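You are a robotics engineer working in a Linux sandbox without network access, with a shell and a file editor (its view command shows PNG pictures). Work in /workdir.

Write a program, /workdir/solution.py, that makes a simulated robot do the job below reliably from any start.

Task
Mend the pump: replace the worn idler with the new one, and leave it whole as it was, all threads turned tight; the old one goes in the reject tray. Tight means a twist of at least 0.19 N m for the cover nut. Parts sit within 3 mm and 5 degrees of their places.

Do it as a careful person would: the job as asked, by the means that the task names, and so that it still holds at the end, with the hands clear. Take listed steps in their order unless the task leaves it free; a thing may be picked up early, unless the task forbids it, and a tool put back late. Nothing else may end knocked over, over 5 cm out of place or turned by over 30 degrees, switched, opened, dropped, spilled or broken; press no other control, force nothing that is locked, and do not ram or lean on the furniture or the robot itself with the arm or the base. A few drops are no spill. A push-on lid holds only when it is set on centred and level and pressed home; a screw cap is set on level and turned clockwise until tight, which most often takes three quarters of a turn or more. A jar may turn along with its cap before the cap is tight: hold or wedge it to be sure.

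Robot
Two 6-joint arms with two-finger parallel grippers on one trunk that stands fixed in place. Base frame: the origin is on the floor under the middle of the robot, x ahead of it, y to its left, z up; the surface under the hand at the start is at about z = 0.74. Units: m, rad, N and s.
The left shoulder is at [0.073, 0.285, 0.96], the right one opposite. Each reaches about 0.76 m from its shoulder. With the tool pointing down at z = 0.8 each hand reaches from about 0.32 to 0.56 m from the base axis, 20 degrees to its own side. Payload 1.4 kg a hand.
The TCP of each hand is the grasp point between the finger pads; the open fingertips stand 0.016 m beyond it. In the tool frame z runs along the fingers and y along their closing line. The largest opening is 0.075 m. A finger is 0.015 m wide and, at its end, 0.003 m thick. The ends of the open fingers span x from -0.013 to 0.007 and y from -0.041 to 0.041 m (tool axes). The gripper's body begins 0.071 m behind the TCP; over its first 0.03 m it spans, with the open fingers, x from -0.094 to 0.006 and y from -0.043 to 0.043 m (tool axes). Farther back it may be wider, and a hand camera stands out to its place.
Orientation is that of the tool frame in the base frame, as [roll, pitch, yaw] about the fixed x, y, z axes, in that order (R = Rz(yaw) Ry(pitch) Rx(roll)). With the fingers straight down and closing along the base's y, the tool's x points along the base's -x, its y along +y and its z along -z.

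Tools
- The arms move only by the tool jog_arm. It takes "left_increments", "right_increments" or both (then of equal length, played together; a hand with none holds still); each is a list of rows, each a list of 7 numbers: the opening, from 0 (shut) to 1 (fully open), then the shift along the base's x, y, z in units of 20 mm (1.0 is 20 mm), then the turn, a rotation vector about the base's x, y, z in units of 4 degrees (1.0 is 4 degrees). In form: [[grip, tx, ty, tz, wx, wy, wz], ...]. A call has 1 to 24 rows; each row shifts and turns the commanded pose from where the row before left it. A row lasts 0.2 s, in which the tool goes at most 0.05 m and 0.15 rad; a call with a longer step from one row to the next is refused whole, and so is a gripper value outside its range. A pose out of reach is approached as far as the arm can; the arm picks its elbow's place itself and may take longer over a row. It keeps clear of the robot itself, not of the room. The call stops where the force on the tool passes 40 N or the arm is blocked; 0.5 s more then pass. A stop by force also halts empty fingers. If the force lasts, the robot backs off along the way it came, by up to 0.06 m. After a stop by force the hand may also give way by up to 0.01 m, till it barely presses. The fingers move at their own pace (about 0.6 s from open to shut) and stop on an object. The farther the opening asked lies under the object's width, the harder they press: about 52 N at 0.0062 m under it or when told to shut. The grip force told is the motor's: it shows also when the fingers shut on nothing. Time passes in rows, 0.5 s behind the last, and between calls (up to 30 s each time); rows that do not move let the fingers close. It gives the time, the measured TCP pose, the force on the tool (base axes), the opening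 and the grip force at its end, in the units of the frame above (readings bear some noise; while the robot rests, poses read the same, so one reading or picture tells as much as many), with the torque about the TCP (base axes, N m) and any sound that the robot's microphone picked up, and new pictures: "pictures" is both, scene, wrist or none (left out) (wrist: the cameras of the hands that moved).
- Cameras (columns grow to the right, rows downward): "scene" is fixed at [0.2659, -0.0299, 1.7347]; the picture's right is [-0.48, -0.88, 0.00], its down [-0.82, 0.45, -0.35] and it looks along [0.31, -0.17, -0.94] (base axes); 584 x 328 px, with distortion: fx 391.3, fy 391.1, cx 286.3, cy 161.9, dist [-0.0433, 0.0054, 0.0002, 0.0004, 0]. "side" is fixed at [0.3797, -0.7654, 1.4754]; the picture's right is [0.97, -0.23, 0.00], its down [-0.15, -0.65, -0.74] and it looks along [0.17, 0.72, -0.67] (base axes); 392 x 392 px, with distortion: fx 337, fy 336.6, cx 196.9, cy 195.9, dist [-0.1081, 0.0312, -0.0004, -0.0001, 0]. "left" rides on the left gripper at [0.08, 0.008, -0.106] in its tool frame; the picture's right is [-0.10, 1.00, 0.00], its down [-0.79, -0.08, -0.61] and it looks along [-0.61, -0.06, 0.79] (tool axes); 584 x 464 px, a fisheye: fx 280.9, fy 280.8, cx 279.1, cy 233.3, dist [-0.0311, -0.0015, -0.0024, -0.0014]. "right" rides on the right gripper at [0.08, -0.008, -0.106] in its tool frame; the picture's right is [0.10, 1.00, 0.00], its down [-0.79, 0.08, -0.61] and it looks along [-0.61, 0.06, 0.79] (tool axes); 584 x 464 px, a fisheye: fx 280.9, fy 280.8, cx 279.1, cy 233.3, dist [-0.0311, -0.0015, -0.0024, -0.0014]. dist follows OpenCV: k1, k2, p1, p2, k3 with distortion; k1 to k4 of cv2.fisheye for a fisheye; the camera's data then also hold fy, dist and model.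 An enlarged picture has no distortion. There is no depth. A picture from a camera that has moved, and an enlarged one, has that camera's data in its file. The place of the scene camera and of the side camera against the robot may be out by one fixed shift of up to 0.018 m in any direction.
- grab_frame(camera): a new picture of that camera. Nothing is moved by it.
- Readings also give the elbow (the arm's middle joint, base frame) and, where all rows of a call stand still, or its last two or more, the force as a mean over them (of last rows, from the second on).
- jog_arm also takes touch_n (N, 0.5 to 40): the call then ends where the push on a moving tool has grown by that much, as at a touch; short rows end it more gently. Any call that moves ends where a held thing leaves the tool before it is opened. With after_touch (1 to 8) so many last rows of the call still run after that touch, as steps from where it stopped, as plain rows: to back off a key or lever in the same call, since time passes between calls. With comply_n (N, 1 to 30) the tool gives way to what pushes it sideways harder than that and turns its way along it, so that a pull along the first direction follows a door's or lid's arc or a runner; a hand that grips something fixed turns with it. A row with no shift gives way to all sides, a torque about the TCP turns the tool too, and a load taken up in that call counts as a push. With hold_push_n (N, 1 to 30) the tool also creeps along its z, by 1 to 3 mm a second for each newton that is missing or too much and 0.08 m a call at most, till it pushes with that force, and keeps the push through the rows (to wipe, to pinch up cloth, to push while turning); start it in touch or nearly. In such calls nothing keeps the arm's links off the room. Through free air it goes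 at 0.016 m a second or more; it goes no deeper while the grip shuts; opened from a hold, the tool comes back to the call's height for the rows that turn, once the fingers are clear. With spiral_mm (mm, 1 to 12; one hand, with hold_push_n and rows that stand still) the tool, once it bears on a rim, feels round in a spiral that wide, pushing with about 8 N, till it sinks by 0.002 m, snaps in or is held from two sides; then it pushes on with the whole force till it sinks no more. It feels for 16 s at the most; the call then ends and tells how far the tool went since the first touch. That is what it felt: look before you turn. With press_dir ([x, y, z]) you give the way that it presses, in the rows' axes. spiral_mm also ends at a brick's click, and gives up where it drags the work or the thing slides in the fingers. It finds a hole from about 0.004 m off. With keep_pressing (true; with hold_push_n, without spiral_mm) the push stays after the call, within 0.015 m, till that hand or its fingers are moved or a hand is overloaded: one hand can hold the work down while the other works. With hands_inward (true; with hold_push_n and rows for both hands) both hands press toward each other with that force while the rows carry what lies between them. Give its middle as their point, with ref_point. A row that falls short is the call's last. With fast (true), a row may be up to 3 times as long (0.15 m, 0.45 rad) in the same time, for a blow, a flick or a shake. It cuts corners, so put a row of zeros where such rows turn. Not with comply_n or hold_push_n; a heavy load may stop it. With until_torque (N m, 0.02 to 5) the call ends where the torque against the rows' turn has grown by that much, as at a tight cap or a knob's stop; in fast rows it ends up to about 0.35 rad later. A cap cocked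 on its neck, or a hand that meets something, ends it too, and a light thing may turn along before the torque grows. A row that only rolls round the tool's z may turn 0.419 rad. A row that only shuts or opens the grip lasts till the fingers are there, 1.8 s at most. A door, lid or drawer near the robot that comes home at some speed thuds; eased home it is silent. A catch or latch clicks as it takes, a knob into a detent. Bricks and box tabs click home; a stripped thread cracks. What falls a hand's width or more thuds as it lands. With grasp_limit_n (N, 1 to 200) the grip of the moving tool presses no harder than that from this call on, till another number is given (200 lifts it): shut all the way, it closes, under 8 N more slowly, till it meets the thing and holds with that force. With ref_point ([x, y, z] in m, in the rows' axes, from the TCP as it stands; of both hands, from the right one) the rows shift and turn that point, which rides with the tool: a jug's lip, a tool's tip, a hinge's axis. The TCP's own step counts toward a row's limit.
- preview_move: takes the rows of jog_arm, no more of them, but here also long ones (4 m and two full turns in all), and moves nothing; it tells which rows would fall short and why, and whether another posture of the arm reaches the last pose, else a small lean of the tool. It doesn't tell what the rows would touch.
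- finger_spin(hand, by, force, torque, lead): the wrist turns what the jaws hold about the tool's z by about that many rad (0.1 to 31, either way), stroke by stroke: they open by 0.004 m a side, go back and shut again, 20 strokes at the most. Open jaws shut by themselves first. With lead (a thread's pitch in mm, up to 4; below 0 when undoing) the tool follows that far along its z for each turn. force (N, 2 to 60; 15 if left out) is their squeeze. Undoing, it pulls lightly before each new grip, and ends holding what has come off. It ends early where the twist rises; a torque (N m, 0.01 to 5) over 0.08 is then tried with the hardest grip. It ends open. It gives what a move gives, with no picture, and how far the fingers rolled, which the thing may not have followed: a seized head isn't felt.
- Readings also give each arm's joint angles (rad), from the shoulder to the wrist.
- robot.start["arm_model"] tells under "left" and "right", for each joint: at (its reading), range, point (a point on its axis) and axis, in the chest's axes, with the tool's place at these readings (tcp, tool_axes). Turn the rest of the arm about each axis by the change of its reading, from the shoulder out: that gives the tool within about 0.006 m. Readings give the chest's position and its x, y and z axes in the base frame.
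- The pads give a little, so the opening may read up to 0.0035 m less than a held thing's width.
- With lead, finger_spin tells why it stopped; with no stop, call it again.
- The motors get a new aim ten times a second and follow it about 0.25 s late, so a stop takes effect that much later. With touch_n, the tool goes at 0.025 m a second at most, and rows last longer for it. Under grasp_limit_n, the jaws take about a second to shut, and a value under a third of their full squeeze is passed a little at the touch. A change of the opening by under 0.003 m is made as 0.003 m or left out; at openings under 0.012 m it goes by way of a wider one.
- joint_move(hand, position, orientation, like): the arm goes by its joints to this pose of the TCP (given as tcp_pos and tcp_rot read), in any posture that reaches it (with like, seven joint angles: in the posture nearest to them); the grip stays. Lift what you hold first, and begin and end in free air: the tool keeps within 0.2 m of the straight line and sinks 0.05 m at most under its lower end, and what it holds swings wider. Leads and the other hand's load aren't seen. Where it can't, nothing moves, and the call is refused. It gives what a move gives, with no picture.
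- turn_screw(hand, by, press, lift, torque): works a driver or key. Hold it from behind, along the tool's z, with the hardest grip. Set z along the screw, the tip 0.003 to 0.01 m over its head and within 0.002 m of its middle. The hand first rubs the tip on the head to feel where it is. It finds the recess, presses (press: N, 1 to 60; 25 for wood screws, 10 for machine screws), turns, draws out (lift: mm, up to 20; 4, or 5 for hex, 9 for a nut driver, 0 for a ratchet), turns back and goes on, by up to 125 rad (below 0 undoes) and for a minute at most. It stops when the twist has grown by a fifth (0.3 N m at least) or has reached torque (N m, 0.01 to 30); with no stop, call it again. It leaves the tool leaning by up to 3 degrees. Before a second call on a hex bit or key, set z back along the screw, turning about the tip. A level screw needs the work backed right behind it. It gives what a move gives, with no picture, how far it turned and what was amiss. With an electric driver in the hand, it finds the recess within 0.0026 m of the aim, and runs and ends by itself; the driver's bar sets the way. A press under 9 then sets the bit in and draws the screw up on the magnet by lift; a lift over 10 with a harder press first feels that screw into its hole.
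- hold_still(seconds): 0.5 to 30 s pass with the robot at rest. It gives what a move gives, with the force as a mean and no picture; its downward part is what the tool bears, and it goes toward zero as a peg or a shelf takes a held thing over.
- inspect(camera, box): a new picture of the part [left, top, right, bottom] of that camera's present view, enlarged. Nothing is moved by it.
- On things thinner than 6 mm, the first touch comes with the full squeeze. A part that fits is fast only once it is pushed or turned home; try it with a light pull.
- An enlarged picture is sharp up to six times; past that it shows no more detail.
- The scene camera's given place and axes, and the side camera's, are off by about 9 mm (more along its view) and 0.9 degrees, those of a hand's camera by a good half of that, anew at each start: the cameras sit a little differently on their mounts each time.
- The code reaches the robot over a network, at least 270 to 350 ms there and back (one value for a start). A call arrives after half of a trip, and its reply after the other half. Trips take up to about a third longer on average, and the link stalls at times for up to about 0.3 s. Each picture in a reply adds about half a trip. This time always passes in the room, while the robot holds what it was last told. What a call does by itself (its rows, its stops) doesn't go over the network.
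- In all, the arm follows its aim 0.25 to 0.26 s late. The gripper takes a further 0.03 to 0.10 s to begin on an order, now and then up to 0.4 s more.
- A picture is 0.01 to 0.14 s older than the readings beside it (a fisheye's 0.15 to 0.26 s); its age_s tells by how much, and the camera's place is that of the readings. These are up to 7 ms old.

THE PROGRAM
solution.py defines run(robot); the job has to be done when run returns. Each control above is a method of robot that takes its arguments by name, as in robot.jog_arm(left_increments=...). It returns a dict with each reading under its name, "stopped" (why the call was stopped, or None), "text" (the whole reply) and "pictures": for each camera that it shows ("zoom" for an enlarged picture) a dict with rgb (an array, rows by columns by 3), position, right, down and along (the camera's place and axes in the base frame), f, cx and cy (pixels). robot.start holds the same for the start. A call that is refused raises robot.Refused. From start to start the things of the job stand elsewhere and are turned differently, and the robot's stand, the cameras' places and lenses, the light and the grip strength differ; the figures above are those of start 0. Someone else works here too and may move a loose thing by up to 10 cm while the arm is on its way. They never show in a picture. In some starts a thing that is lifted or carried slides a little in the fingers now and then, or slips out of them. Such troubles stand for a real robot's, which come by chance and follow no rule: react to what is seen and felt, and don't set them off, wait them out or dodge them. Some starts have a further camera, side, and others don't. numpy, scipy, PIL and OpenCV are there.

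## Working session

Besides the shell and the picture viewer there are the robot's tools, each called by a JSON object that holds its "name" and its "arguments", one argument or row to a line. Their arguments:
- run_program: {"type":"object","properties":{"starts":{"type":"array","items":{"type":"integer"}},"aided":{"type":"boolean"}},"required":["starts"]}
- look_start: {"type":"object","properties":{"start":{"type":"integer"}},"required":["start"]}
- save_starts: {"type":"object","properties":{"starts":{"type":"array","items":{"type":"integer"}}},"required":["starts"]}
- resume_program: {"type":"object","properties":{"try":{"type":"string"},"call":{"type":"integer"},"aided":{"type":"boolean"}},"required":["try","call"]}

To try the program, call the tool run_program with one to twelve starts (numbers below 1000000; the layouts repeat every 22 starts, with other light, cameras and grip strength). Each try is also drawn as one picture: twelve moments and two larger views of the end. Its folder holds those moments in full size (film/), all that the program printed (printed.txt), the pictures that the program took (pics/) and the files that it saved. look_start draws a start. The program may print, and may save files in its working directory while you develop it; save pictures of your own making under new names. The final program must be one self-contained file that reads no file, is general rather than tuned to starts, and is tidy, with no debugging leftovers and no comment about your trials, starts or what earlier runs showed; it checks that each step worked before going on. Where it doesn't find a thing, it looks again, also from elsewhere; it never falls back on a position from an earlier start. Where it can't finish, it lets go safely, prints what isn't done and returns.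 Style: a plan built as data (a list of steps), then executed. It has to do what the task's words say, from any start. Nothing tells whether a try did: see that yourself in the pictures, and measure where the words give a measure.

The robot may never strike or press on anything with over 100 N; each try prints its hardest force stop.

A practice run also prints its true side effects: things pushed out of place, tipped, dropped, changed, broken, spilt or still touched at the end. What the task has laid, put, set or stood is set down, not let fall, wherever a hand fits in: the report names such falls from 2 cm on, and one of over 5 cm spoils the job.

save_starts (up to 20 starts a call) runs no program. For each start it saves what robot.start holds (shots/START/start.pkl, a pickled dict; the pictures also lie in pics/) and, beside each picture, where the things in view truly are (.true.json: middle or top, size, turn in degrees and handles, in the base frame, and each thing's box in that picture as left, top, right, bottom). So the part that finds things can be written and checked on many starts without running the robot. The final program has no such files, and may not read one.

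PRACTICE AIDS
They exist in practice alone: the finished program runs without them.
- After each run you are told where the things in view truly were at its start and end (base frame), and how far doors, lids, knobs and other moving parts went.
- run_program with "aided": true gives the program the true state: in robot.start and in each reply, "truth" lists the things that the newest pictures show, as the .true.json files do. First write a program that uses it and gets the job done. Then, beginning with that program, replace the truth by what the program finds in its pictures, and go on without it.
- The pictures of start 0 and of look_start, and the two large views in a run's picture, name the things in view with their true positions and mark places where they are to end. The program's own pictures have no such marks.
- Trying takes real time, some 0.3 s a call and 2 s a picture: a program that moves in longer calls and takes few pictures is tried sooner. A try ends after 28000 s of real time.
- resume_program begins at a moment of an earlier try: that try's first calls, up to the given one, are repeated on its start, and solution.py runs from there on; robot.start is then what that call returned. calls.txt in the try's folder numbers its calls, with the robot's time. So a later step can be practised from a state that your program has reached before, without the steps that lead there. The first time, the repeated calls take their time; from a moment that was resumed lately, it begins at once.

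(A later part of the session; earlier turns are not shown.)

```bash
cd /workdir && wc -l src/*.py && ls dev runs | head -150
```

```text
   91 src/a_geometry.py
  176 src/b_shapes.py
  306 src/c_vision.py
  242 src/d_arm.py
  853 src/e_job.py
 1668 total
dev:
__pycache__
ba.py
ba2.py
ba3.py
ba4.py
ba5.py
ba6.py
bmap.py
build.py
cand_018_start12.pkl
cand_019_start1.pkl
cand_020_start3.pkl
cand_021_start11.pkl
core.py
e1.py
e2.py
e3.py
e4.py
e5.py
e6.py
ed.py
fit0.py
h1.py
h2.py
h3.py
h4.py
h5.py
harness.py
lay.py
lib0.py
m1.png
m2.png
mosaic.py
nutp.npy
nutviews.pkl
nutviews2.pkl
open_C.pkl
p1.py
pr.sh
rows.pkl
show.py
t1.py
t10.py
t11.py
t12.py
t13.py
t14.py
t15.py
t16.py
t17.py
t2.py
t3.py
t4.py
t5.py
t6.py
t7.py
t8.py
t9.py
x0.py

runs:
003_start2
004_start0
005_start0
006_start0
007_start3
007_start7
007_start9
008_start0
009_start0
010_start0
010_start8
011_start0
011_start2
011_start6
011_start8
012_start0
013_start0
013_start2
013_start8
013_start9
014_start2
015_start2
016_start2
017_start1
017_start10
017_start11
017_start12
017_start13
017_start14
017_start15
017_start16
017_start3
017_start4
017_start5
017_start7
018_start12
019_start1
020_start3
021_start11
```

```bash
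cd /workdir && cat src/a_geometry.py src/b_shapes.py
```

```text
"""Mends the pump: takes it apart, swaps the worn idler for the new one and builds it up again.

The right arm does the work. All poses are kept in the pump's frame: its origin lies on the bench under the pump's
middle, x runs from the driving gear to the idler and z up. The hand's camera finds each thing by its edges.
"""
from contextlib import suppress
from itertools import product

import cv2
import numpy as np
from scipy.spatial.transform import Rotation

MM = 1e-3
DEG = np.pi / 180
TURN = 2 * np.pi
HERE = np.eye(4)
inv = np.linalg.inv
norm = np.linalg.norm


class Trouble(Exception):
    """A step did not work out, and may be tried again."""


class Hopeless(Exception):
    """The job cannot be finished."""


# ---------------------------------------------------------------- geometry

def rot(vector):
    return cv2.Rodrigues(np.array(vector, float))[0]


def rvec(matrix):
    return Rotation.from_matrix(matrix[:3, :3]).as_rotvec()


def pose(rotation=np.eye(3), place=(0, 0, 0)):
    out = np.eye(4)
    out[:3, :3], out[:3, 3] = rotation, place
    return out


def at(x=0.0, y=0.0, z=0.0, yaw=0.0):
    """An upright pose, given in millimetres and radians."""
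    return pose(rot([0, 0, yaw]), np.array([x, y, z]) * MM)


def apply(frame, points):
    return points @ frame[:3, :3].T + frame[:3, 3]


def gap(here, there):
    """The shift and the turn that lead from one pose to another, in their common axes."""
    return np.concatenate([there[:3, 3] - here[:3, 3], rvec(there[:3, :3] @ here[:3, :3].T)])


def moved(frame, step):
    return pose(rot(step[3:]) @ frame[:3, :3], frame[:3, 3] + step[:3])


def raised(frame, height):
    return pose(frame[:3, :3], frame[:3, 3] + [0, 0, height])


def withdrawn(tool, distance):
    """The tool's pose after it has gone up between the planes of its pads."""
    up = np.array([0, 0, 1]) - tool[:3, 1] * tool[2, 1]
    return pose(tool[:3, :3], tool[:3, 3] + up / up[2] * distance)


def swing(start, end):
    """The least turn that takes one direction to another."""
    axis = np.cross(start, end)
    return rot(axis * np.arctan2(norm(axis), np.dot(start, end)) / max(norm(axis), 1e-12))


def yaw_of(frame):
    return np.arctan2(frame[1, 0] - frame[0, 1] * np.sign(frame[2, 2]),
                      frame[0, 0] + frame[1, 1] * np.sign(frame[2, 2]))


def tilt_of(frame):
    return np.arccos(np.clip(frame[2, 2], -1, 1))


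def wrap(angle, period=TURN):
    return (angle + period / 2) % period - period / 2


# ---------------------------------------------------------------- shapes (millimetres)

def line(corners, z=None, step=2.0, closed=False):
    """Points and directions along a polyline, at the height z if its corners are plane."""
    corners = np.array(corners, float)
    if z is not None:
        corners = np.c_[corners, np.full(len(corners), z)]
    out = []
    for a, b in zip(corners if closed else corners[:-1], np.roll(corners, -1, 0)):
        n = max(1, round(norm(b - a) / step))
        share = (np.arange(n)[:, None] + 1) / (n + 1)
        out.append(np.c_[a + share * (b - a), np.tile((b - a) / norm(b - a), (n, 1))])
    return np.vstack(out)


def ring(x, radius, z, step=1.5):
    n = round(TURN * radius / step)
    c, s = np.cos(np.arange(n) * TURN / n), np.sin(np.arange(n) * TURN / n)
    return np.c_[x + radius * c, radius * s, np.full(n, z), -s, c, np.zeros(n)]


def oval(half_x, half_y, radius, z, step=2.5):
    """The outline of a rectangle with round corners."""
    a, b = half_x - radius, half_y - radius
    arcs = ring(0, radius, z, step)
    arcs[:, :2] += np.where(arcs[:, :2] < 0, -1, 1) * [a, b]
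    sides = [line([(-a, s * half_y), (a, s * half_y)], z, step) for s in (1, -1) if a > 1]
    sides += [line([(s * half_x, -b), (s * half_x, b)], z, step) for s in (1, -1) if b > 1]
    return np.vstack([arcs] + sides)


def hexagon(x, y, radius, z):
    angles = (30 + 60 * np.arange(6)) * DEG
    return line(np.c_[x + radius * np.cos(angles), y + radius * np.sin(angles)], z, closed=True)


def teeth(z):
    flank = np.array([(13.9, 1.72), (15.5, 2.04), (17.3, 2.05), (19.2, 1.15), (20.8, 0.2)])
    tooth = np.vstack([flank * [1, -1], flank[::-1]])
    return line(np.vstack([tooth @ rot([0, 0, k * TOOTH])[:2, :2].T for k in range(12)]), z, closed=True)


def between(edges, low, high):
    """The part of some edges that lies between two values of x."""
    return edges[(edges[:, 0] > low) & (edges[:, 0] < high)]


def post(x, radius, low, high):
    return x, 0, radius, radius, radius, low, high


class Shape:
    """A rigid thing as its visible edges, the blocks that it fills, and the round posts that show an outline.

    A block is (x, y, half length, half width, corner radius, bottom, top). The shape looks the same after a turn
    by `period`, which is zero for a round one."""

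    def __init__(self, edges, blocks, posts=(), period=TURN):
        edges = np.vstack(edges)
        self.points, self.directions = edges[:, :3] * MM, edges[:, 3:]
        self.blocks = np.array([*blocks, *posts], float) * MM
        self.posts = np.array(posts, float).reshape(-1, 7) * MM
        self.period = period
        b = self.blocks
        self.low = np.r_[(b[:, :2] - b[:, 2:4]).min(0), b[:, 5].min()]
        self.high = np.r_[(b[:, :2] + b[:, 2:4]).max(0), b[:, 6].max()]
        self.middle = (self.low + self.high) / 2

    def outline(self, eye):
        """Edge points and their directions as seen from a point in the shape's frame."""
        points, directions = [self.points], [self.directions]
        for x, y, radius, _, _, low, high in self.posts:
            heights = np.arange(low + MM, high - 0.5 * MM, 1.5 * MM)
            away = eye[:2] - [x, y]
            if norm(away) > max(2 * radius, 0.25 * abs(eye[2] - high)):
                for side in (1, -1):
                    a = np.arctan2(away[1], away[0]) + side * np.arccos(radius / norm(away))
                    points.append(np.c_[np.tile([x + radius * np.cos(a), y + radius * np.sin(a)],
                                                (len(heights), 1)), heights])
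                    directions.append(np.tile([0.0, 0.0, 1.0], (len(heights), 1)))
        return np.vstack(points), np.vstack(directions)

    def holds(self, points, margin):
        """Which points lie inside the shape, widened by a margin."""
        inside = np.zeros(len(points), bool)
        near = np.flatnonzero(((points > self.low - margin) & (points < self.high + margin)).all(1))
        p = points[near]
        for x, y, half_x, half_y, radius, low, high in self.blocks if len(near) else ():
            dx = np.maximum(abs(p[:, 0] - x) - half_x + radius, 0)
            dy = np.maximum(abs(p[:, 1] - y) - half_y + radius, 0)
            inside[near] |= (np.hypot(dx, dy) < radius + margin) & (p[:, 2] > low) & (p[:, 2] < high)
        return inside

    def hull(self):
        """Points round the shape's bottom and top."""
        rims = [oval(*block[2:5] / MM, z / MM, 6)[:, :3] * MM + [*block[:2], 0]
                for block in self.blocks for z in block[5:]]
        return np.vstack(rims)

    def heights(self, place):
        """How high the lowest and the highest point lie at a pose."""
        heights = apply(place, self.hull())[:, 2]
        return heights.min(), heights.max()


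class Hand(Shape):
    """The gripper at a given opening, in the tool frame."""

    OUTLINE = np.array([(5, 17.5, -35), (4.85, 7.63, -10.9), (5, 2.8, 16), (5, 0.07, 16), (-7.44, 0, 16),
                        (-33.6, 0.82, -15)])

    def __init__(self, opening):
        self.half = opening / 2 / MM
        edges = [line((self.OUTLINE + [0, self.half, 0]) * [1, side, 1], step=1.2) for side in (1, -1)]
        super().__init__(edges, [(-44, 0, 50, 90, 1, -100, 16)])

    @staticmethod
    def finger(z):
        """A finger's back edge and its thickness at a height."""
        return -7.5 + 0.85 * (z - 16), np.interp(z, [-71, -35, -10.9, 16], [34, 17.5, 7.6, 2.8])

    def holds(self, points, margin):
        """Which points the hand hides."""
        x, y, z = points.T / MM
        y, (back, thickness), blur = abs(y) - self.half, self.finger(z), 0.8
        finger = ((z < 16 + blur) & (z > -71) & (x < 5 + blur) & (x > back - blur)
                  & (y > -blur) & (y < thickness + blur))
        return finger | ((z < -60) & (z > -100) & (x < 8) & (x > -95) & (y < 50))

    def hull(self):
        """Points on the fingers, under the gripper's body and round the camera."""
        points = []
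        for z in np.arange(16, -71, -4.5):
            back, thickness = self.finger(z)
            points += [(x, side * (self.half + y), z) for x in np.linspace(back, 5, int(2.5 - back / 6))
                       for y in (0, thickness) for side in (1, -1)]
        points += [(x, y, -67) for x in range(-96, 10, 7) for y in range(-45, 46, 9)]
        points += [(80 + x, y - 8, z) for x in range(-24, 25, 8) for y in range(-24, 25, 8) for z in (-90, -130)]
        return np.array(points, float) * MM


TOOTH = TURN / 12
STUD_X, AXLE_X = 58, 18
FLOOR_Z, DECK_Z, COVER_TOP_Z, STUD_TOP_Z, PULLEY_Z, SHAFT_TOP_Z = 24, 42, 56, 63, 82, 99.4

BASE = Shape(
    [oval(85.1, 50.1, 10.5, 9.7), oval(83.1, 48.1, 8.5, 12), oval(71.5, 28.6, 28.6, 42.1),
     line([(-62.1, -46.65), (-15.9, -46.65), (-15.9, -35.35), (-62.1, -35.35)], 12, closed=True),
     between(ring(AXLE_X, 21.76, 42.1), 1, 50), between(ring(-AXLE_X, 21.76, 42.1), -50, -1),
     ring(STUD_X, 3, STUD_TOP_Z, 1), ring(-STUD_X, 3, STUD_TOP_Z, 1),
     ring(-AXLE_X, 7, 81.1), ring(-AXLE_X, 3.8, SHAFT_TOP_Z, 1)]
    + [hexagon(a * 72, b * 38, 5.55, 16.6) for a in (1, -1) for b in (1, -1)],
    [(0, 0, 85, 50, 10, 0, 9.7), (0, 0, 83, 48, 8, 0, 11.8), (0, 0, 72, 29, 29, 0, 41.8),
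     (0, 0, 6.5, 51, 1, 20, 35), (0, 0, 10, 37, 1, 16, 38)]
    + [(a * 72, b * 38, 4.8, 4.8, 4.8, 0, 16.4) for a in (1, -1) for b in (1, -1)],
    [post(-AXLE_X, 7, DECK_Z, 81), post(-AXLE_X, 5, 81, 98.5), post(STUD_X, 3.85, 50, 62), post(-STUD_X, 3.85, 50, 62)])
DRIVE = Shape([teeth(17.9)], [post(0, 14, 0, 17.5)])
KEY = np.array([(x, y, z) for x in (5.2, 5.8, 6.4) for y in np.linspace(-1.6, 1.6, 9) for z in range(61, 70)]) * MM
COVER = Shape(
    [oval(72.1, 29.1, 29.1, 13)] + [ring(x, 5.27, 14.1) for x in (STUD_X, -STUD_X)]
    + [ring(x, radius, 21.1) for x in (AXLE_X, -AXLE_X) for radius in (11.39, 7.8)],
    [(0, 0, 72, 29, 29, 0, 12.8)], [post(x, 12, 14, 20.5) for x in (AXLE_X, -AXLE_X)], period=TURN / 2)
NUT = Shape([ring(0, 12.3, 21, 1), ring(0, 5, 21, 0.8), ring(0, 12.45, 11, 1), ring(0, 7.75, 0, 1), ring(0, 5, 0, 0.8)],
            [post(0, 12.2, 11.1, 20.95)], [post(0, 12.8, 11.4, 20.3), post(0, 8.05, 0.05, 11.2)], period=0)
PULLEY = Shape(
    [ring(0, 25.6, 15.1), ring(0, 26, 13.7), ring(0, 26, 3.1), ring(0, 10.87, 16),
     between(ring(0, 5.64, 16, 1), -6, 4.6)],
    [post(0, 25.5, 13.5, 15), post(0, 25.5, 0, 3), post(0, 18, 0, 15.5)], period=0)
KEYWAY = Shape([between(ring(0, 5, 16, 0.5), -6, 4.3), line([(4.6, -2.1), (7, -2.1), (7, 2.1), (4.6, 2.1)], 16, 0.25)],
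               [post(0, 18, 0, 15.5)])
IDLER = Shape([teeth(17.9), ring(0, 6, 40.2, 1)], [post(0, 20.5, 0, 17.5)], [post(0, 6.95, 18, 39)], period=TOOTH)
TRAY = Shape([oval(65, 50, 12, 28), oval(62, 47, 9, 28)],
             [(0, 0, 65, 50, 12, 0, 4)] + [(s * 63.5, 0, 2, 48, 1, 0, 27) for s in (1, -1)]
             + [(0, s * 48.5, 63, 2, 1, 0, 27) for s in (1, -1)], period=TURN / 2)
```

```bash
cd /workdir && cat src/c_vision.py
```

```text
# ---------------------------------------------------------------- seeing

RAY_STEPS = np.r_[0.7, 1.3, 2, 3, np.arange(4.5, 100, 2), np.arange(100, 330, 4)] * MM


def grid(span, cell, height=0.0):
    """A square of points round the origin: rows run along y, columns along x."""
    x, y = np.meshgrid(*[np.arange(-span, span + 1) * cell] * 2)
    return np.stack([x, y, np.full_like(x, height)], -1)


class View:
    """A picture with its lens. `camera` is the camera's pose as the robot gives it."""

    def __init__(self, picture):
        self.rgb = np.asarray(picture["rgb"])
        self.focal = np.array([picture["f"], picture.get("fy", picture["f"])])
        self.centre = np.array([picture["cx"], picture["cy"]])
        self.fisheye = picture["dist"] if picture.get("model") == "fisheye" else None
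        axes = np.c_[picture["right"], picture["down"], picture["along"]]
        self.camera = pose(Rotation.from_matrix(axes).as_matrix(), picture["position"])
        self.size = np.array(self.rgb.shape[1::-1])
        self.blurred = {}

    def pixels(self, points):
        """Where points, given in the camera's frame, show."""
        if self.fisheye is None:
            return points[..., :2] / np.maximum(points[..., 2:], 1e-3) * self.focal + self.centre
        r = np.maximum(norm(points[..., :2], axis=-1, keepdims=True), 1e-9)
        t = np.minimum(np.arctan2(r, points[..., 2:]), 1.5)
        bent = t * (1 + sum(k * t ** (2 * i + 2) for i, k in enumerate(self.fisheye)))
        return points[..., :2] / r * bent * self.focal + self.centre

    def smooth(self, sigma):
        if sigma not in self.blurred:
            self.blurred[sigma] = cv2.GaussianBlur(16 * np.sqrt(self.rgb.astype(np.float32) + 10), (0, 0), sigma)
        return self.blurred[sigma]

    def sample(self, pixels, sigma):
        pixels = pixels.astype(np.float32)
        return cv2.remap(self.smooth(sigma), pixels[..., 0], pixels[..., 1], cv2.INTER_CUBIC,
                         borderMode=cv2.BORDER_REPLICATE)

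    def colour(self, points):
        """The mean colour at some points."""
        columns, rows = np.clip(self.pixels(points), 0, self.size - 1).astype(int).T
        return self.rgb[rows, columns].mean(0)

    def from_above(self, frame, span, cell, height=0.0):
        """The picture of a level grid over the origin of `frame`."""
        pixels = self.pixels(apply(frame, grid(span, cell, height)))
        return self.sample(pixels, max(0.5, round(0.4 * cell * self.focal[0] / norm(frame[:3, 3]), 1)))

    def project(self, frame, points, directions):
        """Pixels and unit normals of edge points."""
        pixels = self.pixels(apply(frame, points))
        along = self.pixels(apply(frame, points + 0.1 * MM * directions)) - pixels
        along /= np.maximum(norm(along, axis=1, keepdims=True), 1e-9)
        return pixels, np.c_[along[:, 1], -along[:, 0]]

    def nearest_edges(self, pixels, normals, reach, sigma):
        """For each pixel, the distance along its normal to the likeliest edge, and that edge's contrast."""
        steps = np.arange(-2.5 * reach - 2, 2.5 * reach + 2.01, 0.5)
        profile = self.sample(pixels[:, None] + normals[:, None] * steps[:, None], sigma)
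        slope, steps = norm(profile[:, 2:] - profile[:, :-2], axis=2), steps[2:-2]
        before, here, after = slope[:, :-2], slope[:, 1:-1], slope[:, 2:]
        merit = ((here > before) & (here >= after)) * np.sqrt(here) * np.exp(-0.5 * (steps / reach) ** 2)
        best = np.arange(len(pixels)), merit.argmax(1)
        bend = np.minimum(before[best] - 2 * here[best] + after[best], -1e-6)
        offsets = steps[best[1]] + np.clip(0.25 * (before[best] - after[best]) / bend, -0.5, 0.5)
        return offsets, np.where(merit[best] > 0, here[best], 0)


class Match:
    """The pose of a thing in the camera's frame, with the share and the number of its edge points that were seen."""

    def __init__(self, frame, support=0.0, count=0):
        self.frame, self.support, self.count = frame, support, count


def placed(bodies, frame):
    """Bodies are pairs of a shape and its pose; this gives them in another frame."""
    return [(shape, frame @ place) for shape, place in bodies]


def edges_of(bodies, eye):
    """The edge points of bodies and their directions."""
    outlines = [(shape.outline(apply(inv(place), eye)), place) for shape, place in bodies]
    return (np.vstack([apply(place, points) for (points, _), place in outlines]),
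            np.vstack([directions @ place[:3, :3].T for (_, directions), place in outlines]))


def unhidden(points, eye, bodies):
    """Which points can be seen from `eye` past some bodies."""
    distance = norm(eye - points, axis=1)[:, None]
    share = np.minimum(RAY_STEPS, distance - 50 * MM) / distance
    rays = (points[:, None] + share[..., None] * (eye - points)[:, None]).reshape(-1, 3)
    hidden = np.zeros(len(rays), bool)
    for shape, place in bodies:
        hidden |= shape.holds(apply(inv(place), rays), -0.25 * MM)
    return ~hidden.reshape(len(points), len(RAY_STEPS)).any(1)


def in_sight(view, bodies, others, spare=0):
    """The edges of `bodies` that neither they nor `others` hide. All are in the camera's frame."""
    eye = np.zeros(3)
    points, directions = edges_of(bodies, eye)
    pixels = view.pixels(points)
    shown = ((pixels > 3 - spare) & (pixels < view.size - 4 + spare)).all(1)
    shown[shown] = unhidden(points[shown], eye, [body for body in bodies if type(body[0]) is Shape] + others)
    return points[shown], directions[shown]


def edge_field(image):
    """Per pixel, the direction of the edge there as a doubled angle, with a length that nears one on clear edges."""
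    gx, gy = (cv2.Sobel(image, -1, *order) / 8 for order in ((1, 0), (0, 1)))
    xx, yy, xy = (gx * gx).sum(2), (gy * gy).sum(2), (gx * gy).sum(2)
    return np.stack([xx - yy, 2 * xy], -1) / (np.sqrt(xx + yy)[..., None] + 2.5) ** 2


def doubled(normals):
    return np.c_[normals[:, 0] ** 2 - normals[:, 1] ** 2, 2 * normals[:, 0] * normals[:, 1]]


def stencil(cells, normals, size, weights=1):
    """The edge field that points with these normals would leave in a picture of that size."""
    out = np.zeros((size[1], size[0], 2), np.float32)
    np.add.at(out, (cells[:, 1], cells[:, 0]), (doubled(normals).T * weights).T)
    return out


def evened(normals):
    """Weights that add up to one and give the edges of each direction about the same say."""
    ways = (np.arctan2(normals[:, 1], normals[:, 0]) % np.pi * 6 / np.pi).astype(int) % 6
    weights = 1 / (np.bincount(ways)[ways] + len(ways) / 40)
    return weights / weights.sum()


def search(view, bodies, frame, reach, cell, yaws, keep=1, allowed=None):
    """The likeliest poses of a group of bodies that stands level within `reach` of the origin of `frame`.

    `frame` is in the camera's frame. The poses are given in `frame`, at places that `allowed` does not rule out."""
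    zenith = np.array([0, 0, 2.0])
    points, directions = edges_of(bodies, zenith)
    shown = unhidden(points, zenith, bodies)
    points, normals = points[shown], np.cross(directions[shown], [0, 0, 1])
    size, span = int(norm(points[:, :2], axis=1).max() / cell) + 2, int(reach / cell)
    levels = np.round(points[:, 2] / (3 * cell))
    fields = {level: edge_field(view.from_above(frame, size + span, cell, points[levels == level, 2].mean()))
              for level in set(levels)}
    scores = []
    for yaw in yaws:
        turn = rot([0, 0, yaw]).T
        cells, turned = np.round((points @ turn)[:, :2] / cell).astype(int) + size, normals @ turn
        scores.append(sum(cv2.matchTemplate(field, stencil(cells[levels == level], turned[levels == level],
                                                           [2 * size + 1] * 2), cv2.TM_CCORR)
                          for level, field in fields.items()) / len(points))
    best, which, found = np.max(scores, 0), np.argmax(scores, 0), []
    if allowed:
        best[~allowed(grid(span, cell))] = -1
    while len(found) < keep and best.max() > -1:
        row, column = np.unravel_index(best.argmax(), best.shape)
        found.append(at((column - span) * cell / MM, (row - span) * cell / MM, 0, yaws[which[row, column]]))
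        cv2.circle(best, (int(column), int(row)), size, -1, -1)
    return found


def sweep(view, bodies, others, frames, reach, cell=2, places=1, each=1, even=False):
    """Slides each of the poses `frames` over the picture by up to `reach` pixels.

    Returns those that fit best: `each` of them for each of so many `places`."""
    span = int(reach / cell) + 1
    field = cv2.resize(edge_field(view.smooth(max(2, cell / 2.5))), None, fx=1 / cell, fy=1 / cell,
                       interpolation=cv2.INTER_AREA)
    field = np.pad(cv2.GaussianBlur(field, (0, 0), 0.6), [(2 * span + 2,) * 2] * 2 + [(0, 0)])
    scores, middles, size = np.zeros((len(frames), 2 * span + 1, 2 * span + 1), np.float32), {}, 1
    for index, frame in enumerate(frames):
        points, directions = in_sight(view, placed(bodies, frame), others, reach)
        if len(points) >= 20:
            pixels, normals = view.project(HERE, points, directions)
            cells = np.floor((pixels + 0.5) / cell).astype(int) + span + 2
            low, high = cells.min(0), cells.max(0) + 1
            weights = evened(normals) if even else len(points) ** -0.7
            scores[index] = cv2.matchTemplate(field[low[1]:high[1] + 2 * span, low[0]:high[0] + 2 * span],
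                                              stencil(cells - low, normals, high - low, weights), cv2.TM_CCORR)
            middles[index], size = points.mean(0), (high - low).min() // 4
    found = []
    for _ in range(places):
        row, column = np.unravel_index(scores.max(0).argmax(), scores.shape[1:])
        top, left = max(row - size, 0), max(column - size, 0)
        near = scores[:, top:row + size + 1, left:column + size + 1]
        for index in np.argsort(-near.max((1, 2)))[:each]:
            if index in middles:
                down, right = np.unravel_index(near[index].argmax(), near.shape[1:])
                shift = (np.array([left + right, top + down]) - span) * cell / view.focal
                found.append(slid(frames[index], middles[index], shift))
        near[:] = 0
    return found or frames[:1]


def slid(frame, middle, shift):
    """The pose in which a body round `middle` looks as in `frame`, but shifted in the picture's plane."""
    aim = middle + np.r_[shift, 0] * middle[2]
    aim *= (norm(aim) / norm(middle)) ** 0.5
    turn = swing(middle, aim)
    return pose(turn, aim - turn @ middle) @ frame


def refine(view, bodies, others, frame, slack, prior=None, reaches=(5, 3, 2, 1.5, 1.2)):
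    """Pulls a group of bodies onto the edges of the picture.

    `frame` is the group's pose in the camera's frame, and `slack` tells how far it may lie from `prior`: three
    shifts and three turns, in the group's own axes."""
    prior = frame if prior is None else prior
    stiffness = np.diag(0.5 / np.asarray(slack, float) ** 2)
    for stage, reach in enumerate(reaches):
        if stage % 2 == 0:
            points, directions = in_sight(view, placed(bodies, frame), others)
            points, directions = apply(inv(frame), points), directions @ frame[:3, :3]
        if len(points) < 20:
            return Match(frame)
        for _ in range(2):
            pixels, normals = view.project(frame, points, directions)
            offsets, contrast = view.nearest_edges(pixels, normals, reach, 1.6 if reach > 2 else 1.0)
            jacobian = np.stack([((view.pixels(apply(frame @ moved(HERE, 1e-5 * e), points)) - pixels)
                                  * normals).sum(1) / 1e-5 for e in np.eye(6)], 1)
            drift, step = gap(inv(frame) @ prior, HERE), np.zeros(6)
            for _ in range(4):
                weight = contrast / (contrast + 8) / (1 + ((offsets - jacobian @ step) / (0.4 * reach)) ** 2)
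                step = np.linalg.solve(jacobian.T @ (jacobian * weight[:, None]) + stiffness,
                                       jacobian.T @ (weight * offsets) - stiffness @ drift)
            frame = frame @ moved(HERE, step)
    found = (abs(offsets - jacobian @ step) < 1) & (contrast > 3)
    return Match(frame, found.mean(), found.sum())


def follow(view, bodies, others, guess, slack, reach):
    """Finds a group of bodies near a guessed pose, or up to `reach` pixels from it."""
    starts = guess, *sweep(view, bodies, others, [guess], reach)
    return best_of(refine(view, bodies, others, start, slack, guess) for start in starts)


def rummage(view, shape, others, frames, reach, slack):
    """The ways in which a shape fits a picture, of many possible poses and up to `reach` pixels from them."""
    cell = max(2, round(view.focal[0] * shape.high[0] / norm(frames[0][:3, 3]) / 13))
    body, reaches = [(shape, HERE)], (2.5 * cell, 1.7 * cell, cell, max(3, cell / 2), 2, 1.5, 1.2)
    return [refine(view, body, others, start, slack, reaches=reaches)
            for start in sweep(view, body, [], frames, reach, cell, 8, 3, even=True)]


def likeness(view, shape, others, frame):
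    """The share of a shape's edges that show where they should and run as they should; hidden ones count as missing."""
    points, directions = in_sight(view, [(shape, frame)], [], np.inf)
    pixels, normals = view.project(HERE, points, directions)
    offsets, across = view.nearest_edges(pixels, normals, 1.2, 1.0)
    ends = view.sample(pixels + normals * offsets[:, None] + [[[1, -1]], [[-1, 1]]] * normals[:, ::-1] / 2, 1.0)
    found = (abs(offsets) < min(1, 0.3 * MM * view.focal[0] / frame[2, 3])) & (across > 3)
    found &= (norm(ends[0] - ends[1], axis=1) < across / 2) & unhidden(points, np.zeros(3), others)
    return evened(normals) @ found


def best_of(matches):
    return max(matches, key=lambda match: match.count * match.support, default=Match(HERE))


def grown(mask, cells):
    return cv2.dilate(mask.astype(np.uint8), cv2.getStructuringElement(cv2.MORPH_ELLIPSE, (2 * cells + 1,) * 2)) > 0


class Bench:
    """A map of where the bench was last seen bare, and where something unknown stood on it."""

    CELL, SPAN = 5 * MM, 80

    def __init__(self):
        self.cells = grid(self.SPAN, self.CELL)
        self.bare = np.zeros(self.cells.shape[:2], bool)
        self.strange = self.bare.copy()

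    def update(self, view, camera, known):
        points = apply(inv(camera), self.cells.reshape(-1, 3))
        pixels = view.pixels(points)
        shown = ((pixels > 2) & (pixels < view.size - 3)).all(1) & (norm(pixels - view.centre, axis=1) < 270)
        shown &= norm(points, axis=1) < 2 * camera[2, 3]
        shown[shown] = unhidden(points[shown], np.zeros(3), known)
        shown = ~grown(~shown.reshape(self.bare.shape), 1)
        colour = view.from_above(inv(camera), self.SPAN, self.CELL)
        light = colour.sum(2)
        hue = colour / light[..., None]
        odd = ((norm(hue - np.median(hue[shown], 0), axis=2) > 0.022)
               | (abs(np.log(light / np.median(light[shown]))) > 0.3))
        self.bare[shown], self.strange[shown] = ~odd[shown], odd[shown]

    def lookup(self, layer, points):
        index = np.clip(np.round(points[..., :2] / self.CELL).astype(int) + self.SPAN, 0, 2 * self.SPAN)
        return layer[index[..., 1], index[..., 0]]

    def clearance(self, bodies):
        """For each cell, the distance to the nearest one that is not bare or that one of these bodies stands on."""
        free = self.bare.copy()
        for shape, place in bodies:
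            free &= ~shape.holds(apply(inv(place), self.cells.reshape(-1, 3) + [0, 0, place[2, 3] + MM]),
                                 self.CELL).reshape(free.shape)
        return cv2.distanceTransform(free.astype(np.uint8), cv2.DIST_L2, 5) * self.CELL
```

```bash
cd /workdir && cat src/d_arm.py
```

```text
# ---------------------------------------------------------------- the working arm

BENCH_Z = 0.74
JOINTS = [0, 1, 3, 4, 5, 6]
FULL_OPENING = 0.075
WIND_UP = np.array([0.011, -0.022, -0.028, 0.05, 0.025, 0.025])
ROW_SHIFT, ROW_TURN = 0.02, 4 * DEG
STILL = np.zeros(6)
MOUNT = pose(Rotation.from_euler("xyz", [-37.77, 0, 84.45], degrees=True).as_matrix(), [0.0788, -0.0082, -0.1052])


def read_pose(reply, side):
    return pose(Rotation.from_euler("xyz", reply[side + "_tcp_rot"]).as_matrix(), reply[side + "_tcp_pos"])


def pointing_down(lean):
    """The tool with its fingers down and its camera toward x, the wrist leaning toward the camera's side."""
    return pose(rot([np.pi, 0, 0]) @ rot([0, -lean, 0]))


def rows_for(step, opening, pace, turn=0.14):
    """Rows of jog_arm that make a step at up to `pace` metres and `turn` radians a row."""
    n = max(1, int(np.ceil(max(norm(step[:3]) / pace, norm(step[3:]) / turn))))
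    grip = float(np.clip(opening / FULL_OPENING, 0, 1))
    return [[grip, *map(float, step[:3] / n / ROW_SHIFT), *map(float, step[3:] / n / ROW_TURN)]] * n


class Chain:
    """The right arm's kinematics in the base frame."""

    def __init__(self, start):
        model = start["arm_model"]["right"]
        chest = pose(np.array(start["chest axes"]).T, start["chest position"])
        self.zero, self.limits = np.array(model["at"])[JOINTS], np.array(model["range"])[JOINTS]
        self.points = apply(chest, np.array(model["point"])[JOINTS])
        axes = np.array(model["axis"])[JOINTS] @ chest[:3, :3].T
        self.axes = axes / norm(axes, axis=1, keepdims=True)
        self.tool = chest @ pose(Rotation.from_matrix(np.array(model["tool_axes"]).T).as_matrix(), model["tcp"])

    def forward(self, angles):
        """The tool's pose and its Jacobian."""
        frame, points, axes = HERE, [], []
        for point, axis, angle in zip(self.points, self.axes, angles - self.zero):
            points.append(apply(frame, point))
            axes.append(frame[:3, :3] @ axis)
            turn = rot(axis * angle)
            frame = frame @ pose(turn, point - turn @ point)
        frame = frame @ self.tool
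        return frame, np.vstack([np.cross(axes, frame[:3, 3] - np.array(points)).T, np.array(axes).T])

    def heading(self, point):
        """The direction from the shoulder to a point."""
        return np.arctan2(point[1] - self.points[0, 1], point[0] - self.points[0, 0])

    def roll(self, tool):
        """About how far the wrist is rolled at a pose."""
        return wrap(np.pi + self.heading(tool[:3, 3]) - yaw_of(tool))

    def inverse(self, target):
        """The joint angles that put the tool at a pose, or None."""
        angles = np.array([self.heading(target[:3, 3]), 0.7, 1.3, 1.1, 1.57, self.roll(target)])
        for _ in range(14):
            frame, jacobian = self.forward(angles)
            error = gap(frame, target)
            if norm(error) < 2e-5:
                return angles
            step = np.linalg.solve(jacobian.T @ jacobian + 1e-6 * np.eye(6), jacobian.T @ error)
            angles = angles + step * min(1, 0.6 / norm(step))
        return None


class Arm:
    """The right arm, moved in the pump's frame.

    Its joints are not quite where they are read and its camera is not quite where it is said to be. Each sighting
    of the pump improves an estimate of these errors, and what is left over corrects the moves that follow."""

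    SPREAD = np.r_[np.array([0.5, 0.7, 0.7, 3, 3, 3]) * DEG, 0.05, 0.05, 0.02, 0.3]

    def __init__(self, robot):
        self.robot, self.chain = robot, Chain(robot.start)
        self.lens = View(robot.start["pictures"]["right"])
        self.mount = MOUNT
        self.opening = FULL_OPENING
        self.errors, self.first_guess = np.zeros(10), raised(HERE, BENCH_Z)
        self.sightings, self.leftover = [], HERE
        self.note(robot.start)

    def note(self, reply):
        self.reply, self.read = reply, read_pose(reply, "right")
        self.angles = np.array(reply["right_joint angles"])[JOINTS]
        self.width = reply["right_gripper_width"]

    def pump(self, errors=None):
        """The pump's pose in the base frame."""
        errors = self.errors if errors is None else errors
        return moved(self.first_guess, np.r_[errors[6:9], 0, 0, errors[9]])

    def model(self, read, angles, errors):
        bent = self.chain.forward(angles + errors[:6])[0] @ inv(self.chain.forward(angles)[0])
        return inv(self.pump(errors)) @ bent @ read

    @property
    def tool(self):
        """The tool's true pose in the pump's frame."""
        return self.leftover @ self.model(self.read, self.angles, self.errors)

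    @property
    def camera(self):
        return self.tool @ self.mount

    def sighted(self, tool):
        """Takes in the tool's pose as a picture of the pump shows it."""
        self.sightings = [s for s in self.sightings if abs(s[1] - self.angles).max() > 0.15][-9:]
        self.sightings.append((self.read, self.angles, tool))
        noise = np.repeat([1 * MM, 0.25 * DEG], 3)

        def misfit(errors):
            return np.concatenate([gap(self.model(read, angles, errors), seen) / noise
                                   for read, angles, seen in self.sightings] + [errors / self.SPREAD])

        now = misfit(self.errors)
        jacobian = np.stack([(misfit(self.errors + 1e-5 * e) - now) / 1e-5 for e in np.eye(10)], 1)
        self.errors = self.errors - np.linalg.lstsq(jacobian, now, rcond=None)[0]
        self.leftover = tool @ inv(self.model(self.read, self.angles, self.errors))

    def in_base(self, tool):
        return self.pump() @ inv(self.leftover) @ tool

    def room(self, tool):
        """How far, in radians, the joints stay from their ends at a pose, and the hand from the robot's trunk."""
        target = self.in_base(tool)
        angles = self.chain.inverse(target)
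        if angles is None:
            return -1.0
        angles, (low, high) = angles - self.errors[:6], self.chain.limits.T
        trunk = min(target[0, 3] - 0.27, (target @ self.mount)[0, 3] - 0.185)
        return min((angles - low).min(), (high - angles).min(), angles[2] - 0.45, 3 * trunk)

    def within_reach(self, tool):
        """A pose, drawn toward the shoulder as far as the arm needs to take it."""
        inward = apply(inv(self.in_base(HERE)), self.chain.points[0]) - tool[:3, 3]
        step = np.r_[inward[:2] / norm(inward[:2]), 0, 0, 0, 0] * 5 * MM
        for _ in range(12 if norm(inward[:2]) > 0.4 else 0):
            if self.room(tool) < 0.01:
                tool = moved(tool, step)
        return tool

    def joints_for(self, tool):
        """The joint readings at which the tool truly has a pose."""
        angles = self.chain.inverse(self.in_base(tool))
        if angles is None:
            raise Trouble("a pose is out of reach")
        return angles - self.errors[:6]

    def vantage(self, heading):
        """A pose from which the camera overlooks the bench in a direction from the shoulder."""
        place = np.r_[self.chain.points[0, :2] + 0.35 * np.array([np.cos(heading), np.sin(heading)]), BENCH_Z + 0.2]
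        return inv(self.in_base(HERE)) @ pose(rot([0, 0, heading + np.pi]), place) @ pointing_down(-3 * DEG)

    def rows(self, path, pace, turn=0.14):
        """The rows that lead through a list of joint angles."""
        poses = [self.chain.forward(angles)[0] for angles in path]
        return [row for a, b in zip(poses, poses[1:]) for row in rows_for(gap(a, b), self.opening, pace, turn)]

    def play(self, rows, **options):
        """Runs rows; tells why they were stopped, if they were."""
        for first in range(0, len(rows), 24):
            self.note(self.robot.jog_arm(right_increments=rows[first:first + 24], **options))
            if self.reply["stopped"]:
                break
        return self.reply["stopped"]

    def go(self, *tools, pace=0.025, **options):
        return self.play(self.rows([self.angles, *map(self.joints_for, tools)], pace), **options)

    def trace(self, tools, turn, **options):
        """Moves as from the first of these poses to the last, however far the tool stands off the first."""
        return self.play(self.rows([self.joints_for(tool) for tool in tools], 0.01, turn), **options)

    def arc(self, start, end):
        """Poses that lead from one to another by way of the joints, at an even change of height."""
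        first, last = self.joints_for(start), self.joints_for(end)
        path, frame = [], inv(self.in_base(HERE))
        for share in np.linspace(0, 1, int(abs(last - first).max() / 0.2) + 2)[1:]:
            tool = frame @ self.chain.forward(first + share * (last - first) + self.errors[:6])[0]
            path.append(raised(tool, start[2, 3] + share * (end[2, 3] - start[2, 3]) - tool[2, 3]))
        return path

    def settle(self, tool):
        """Comes down on a pose, each joint from the same side, so that their lag and play are always the same."""
        goal, rest = self.joints_for(tool), rows_for(STILL, self.opening, 1)
        return self.play(self.rows([self.angles, goal + WIND_UP], 0.015) + rest
                         + self.rows([goal + WIND_UP, goal], 0.003) + rest)

    def grip(self, opening, **options):
        self.opening = opening
        self.play(rows_for(STILL, opening, 1), **options)

    def can_see(self, point):
        """Whether a point is near the camera and well within its picture."""
        point = apply(inv(self.camera), point)
        pixel = self.lens.pixels(point)
        return norm(point) < 0.46 and point[2] > 0.55 * norm(point) and ((pixel > 0) & (pixel < self.lens.size)).all()

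    def look(self, points, needed=None):
        """An enlarged picture of some points, given in the camera's frame; it leaves out none of those `needed`."""
        points = points if needed is None else np.vstack([points, needed])
        pixels = self.lens.pixels(points)
        low, high = pixels.min(0), pixels.max(0)
        least = 55 * MM * self.lens.focal[0] / norm(points.mean(0))
        half = min(max((high - low).max() / 2 + 8, least), 170)
        middle = (low + high) / 2
        if needed is not None:
            pixels = self.lens.pixels(needed)
            middle = np.clip(middle, pixels.max(0) - half + 8, pixels.min(0) + half - 8)
        middle = np.clip(middle, half, self.lens.size - half)
        box = [int(v) for v in (*(middle - half), *(middle + half))]
        return self.taken(self.robot.inspect(camera="right", box=box)["pictures"]["zoom"])

    def look_round(self):
        return self.taken(self.robot.grab_frame(camera="right")["pictures"]["right"])

    def taken(self, picture):
        view = View(picture)
        self.read = view.camera @ inv(MOUNT)
        return view

    def calibrate(self):
        """Finds the camera's place on the hand from the outline of the open fingers; tells whether it did."""
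        hand = Hand(self.width)
        body, frame = [(hand, HERE)], inv(MOUNT)
        view = self.look(apply(frame, hand.points))
        sight = frame[:3, 3] / norm(frame[:3, 3])
        frames = [pose(frame[:3, :3], frame[:3, 3] + sight * d * MM) for d in range(-18, 19, 3)]
        start = pose(frame[:3, :3], sweep(view, body, [], frames, 50)[0][:3, 3])
        match = refine(view, body, [], start, [0.01] * 3 + [0.1 * DEG] * 3, reaches=(6, 4, 3, 2, 1.5, 1.2))
        if match.support > 0.75:
            self.mount = inv(match.frame)
        return match.support > 0.75
```

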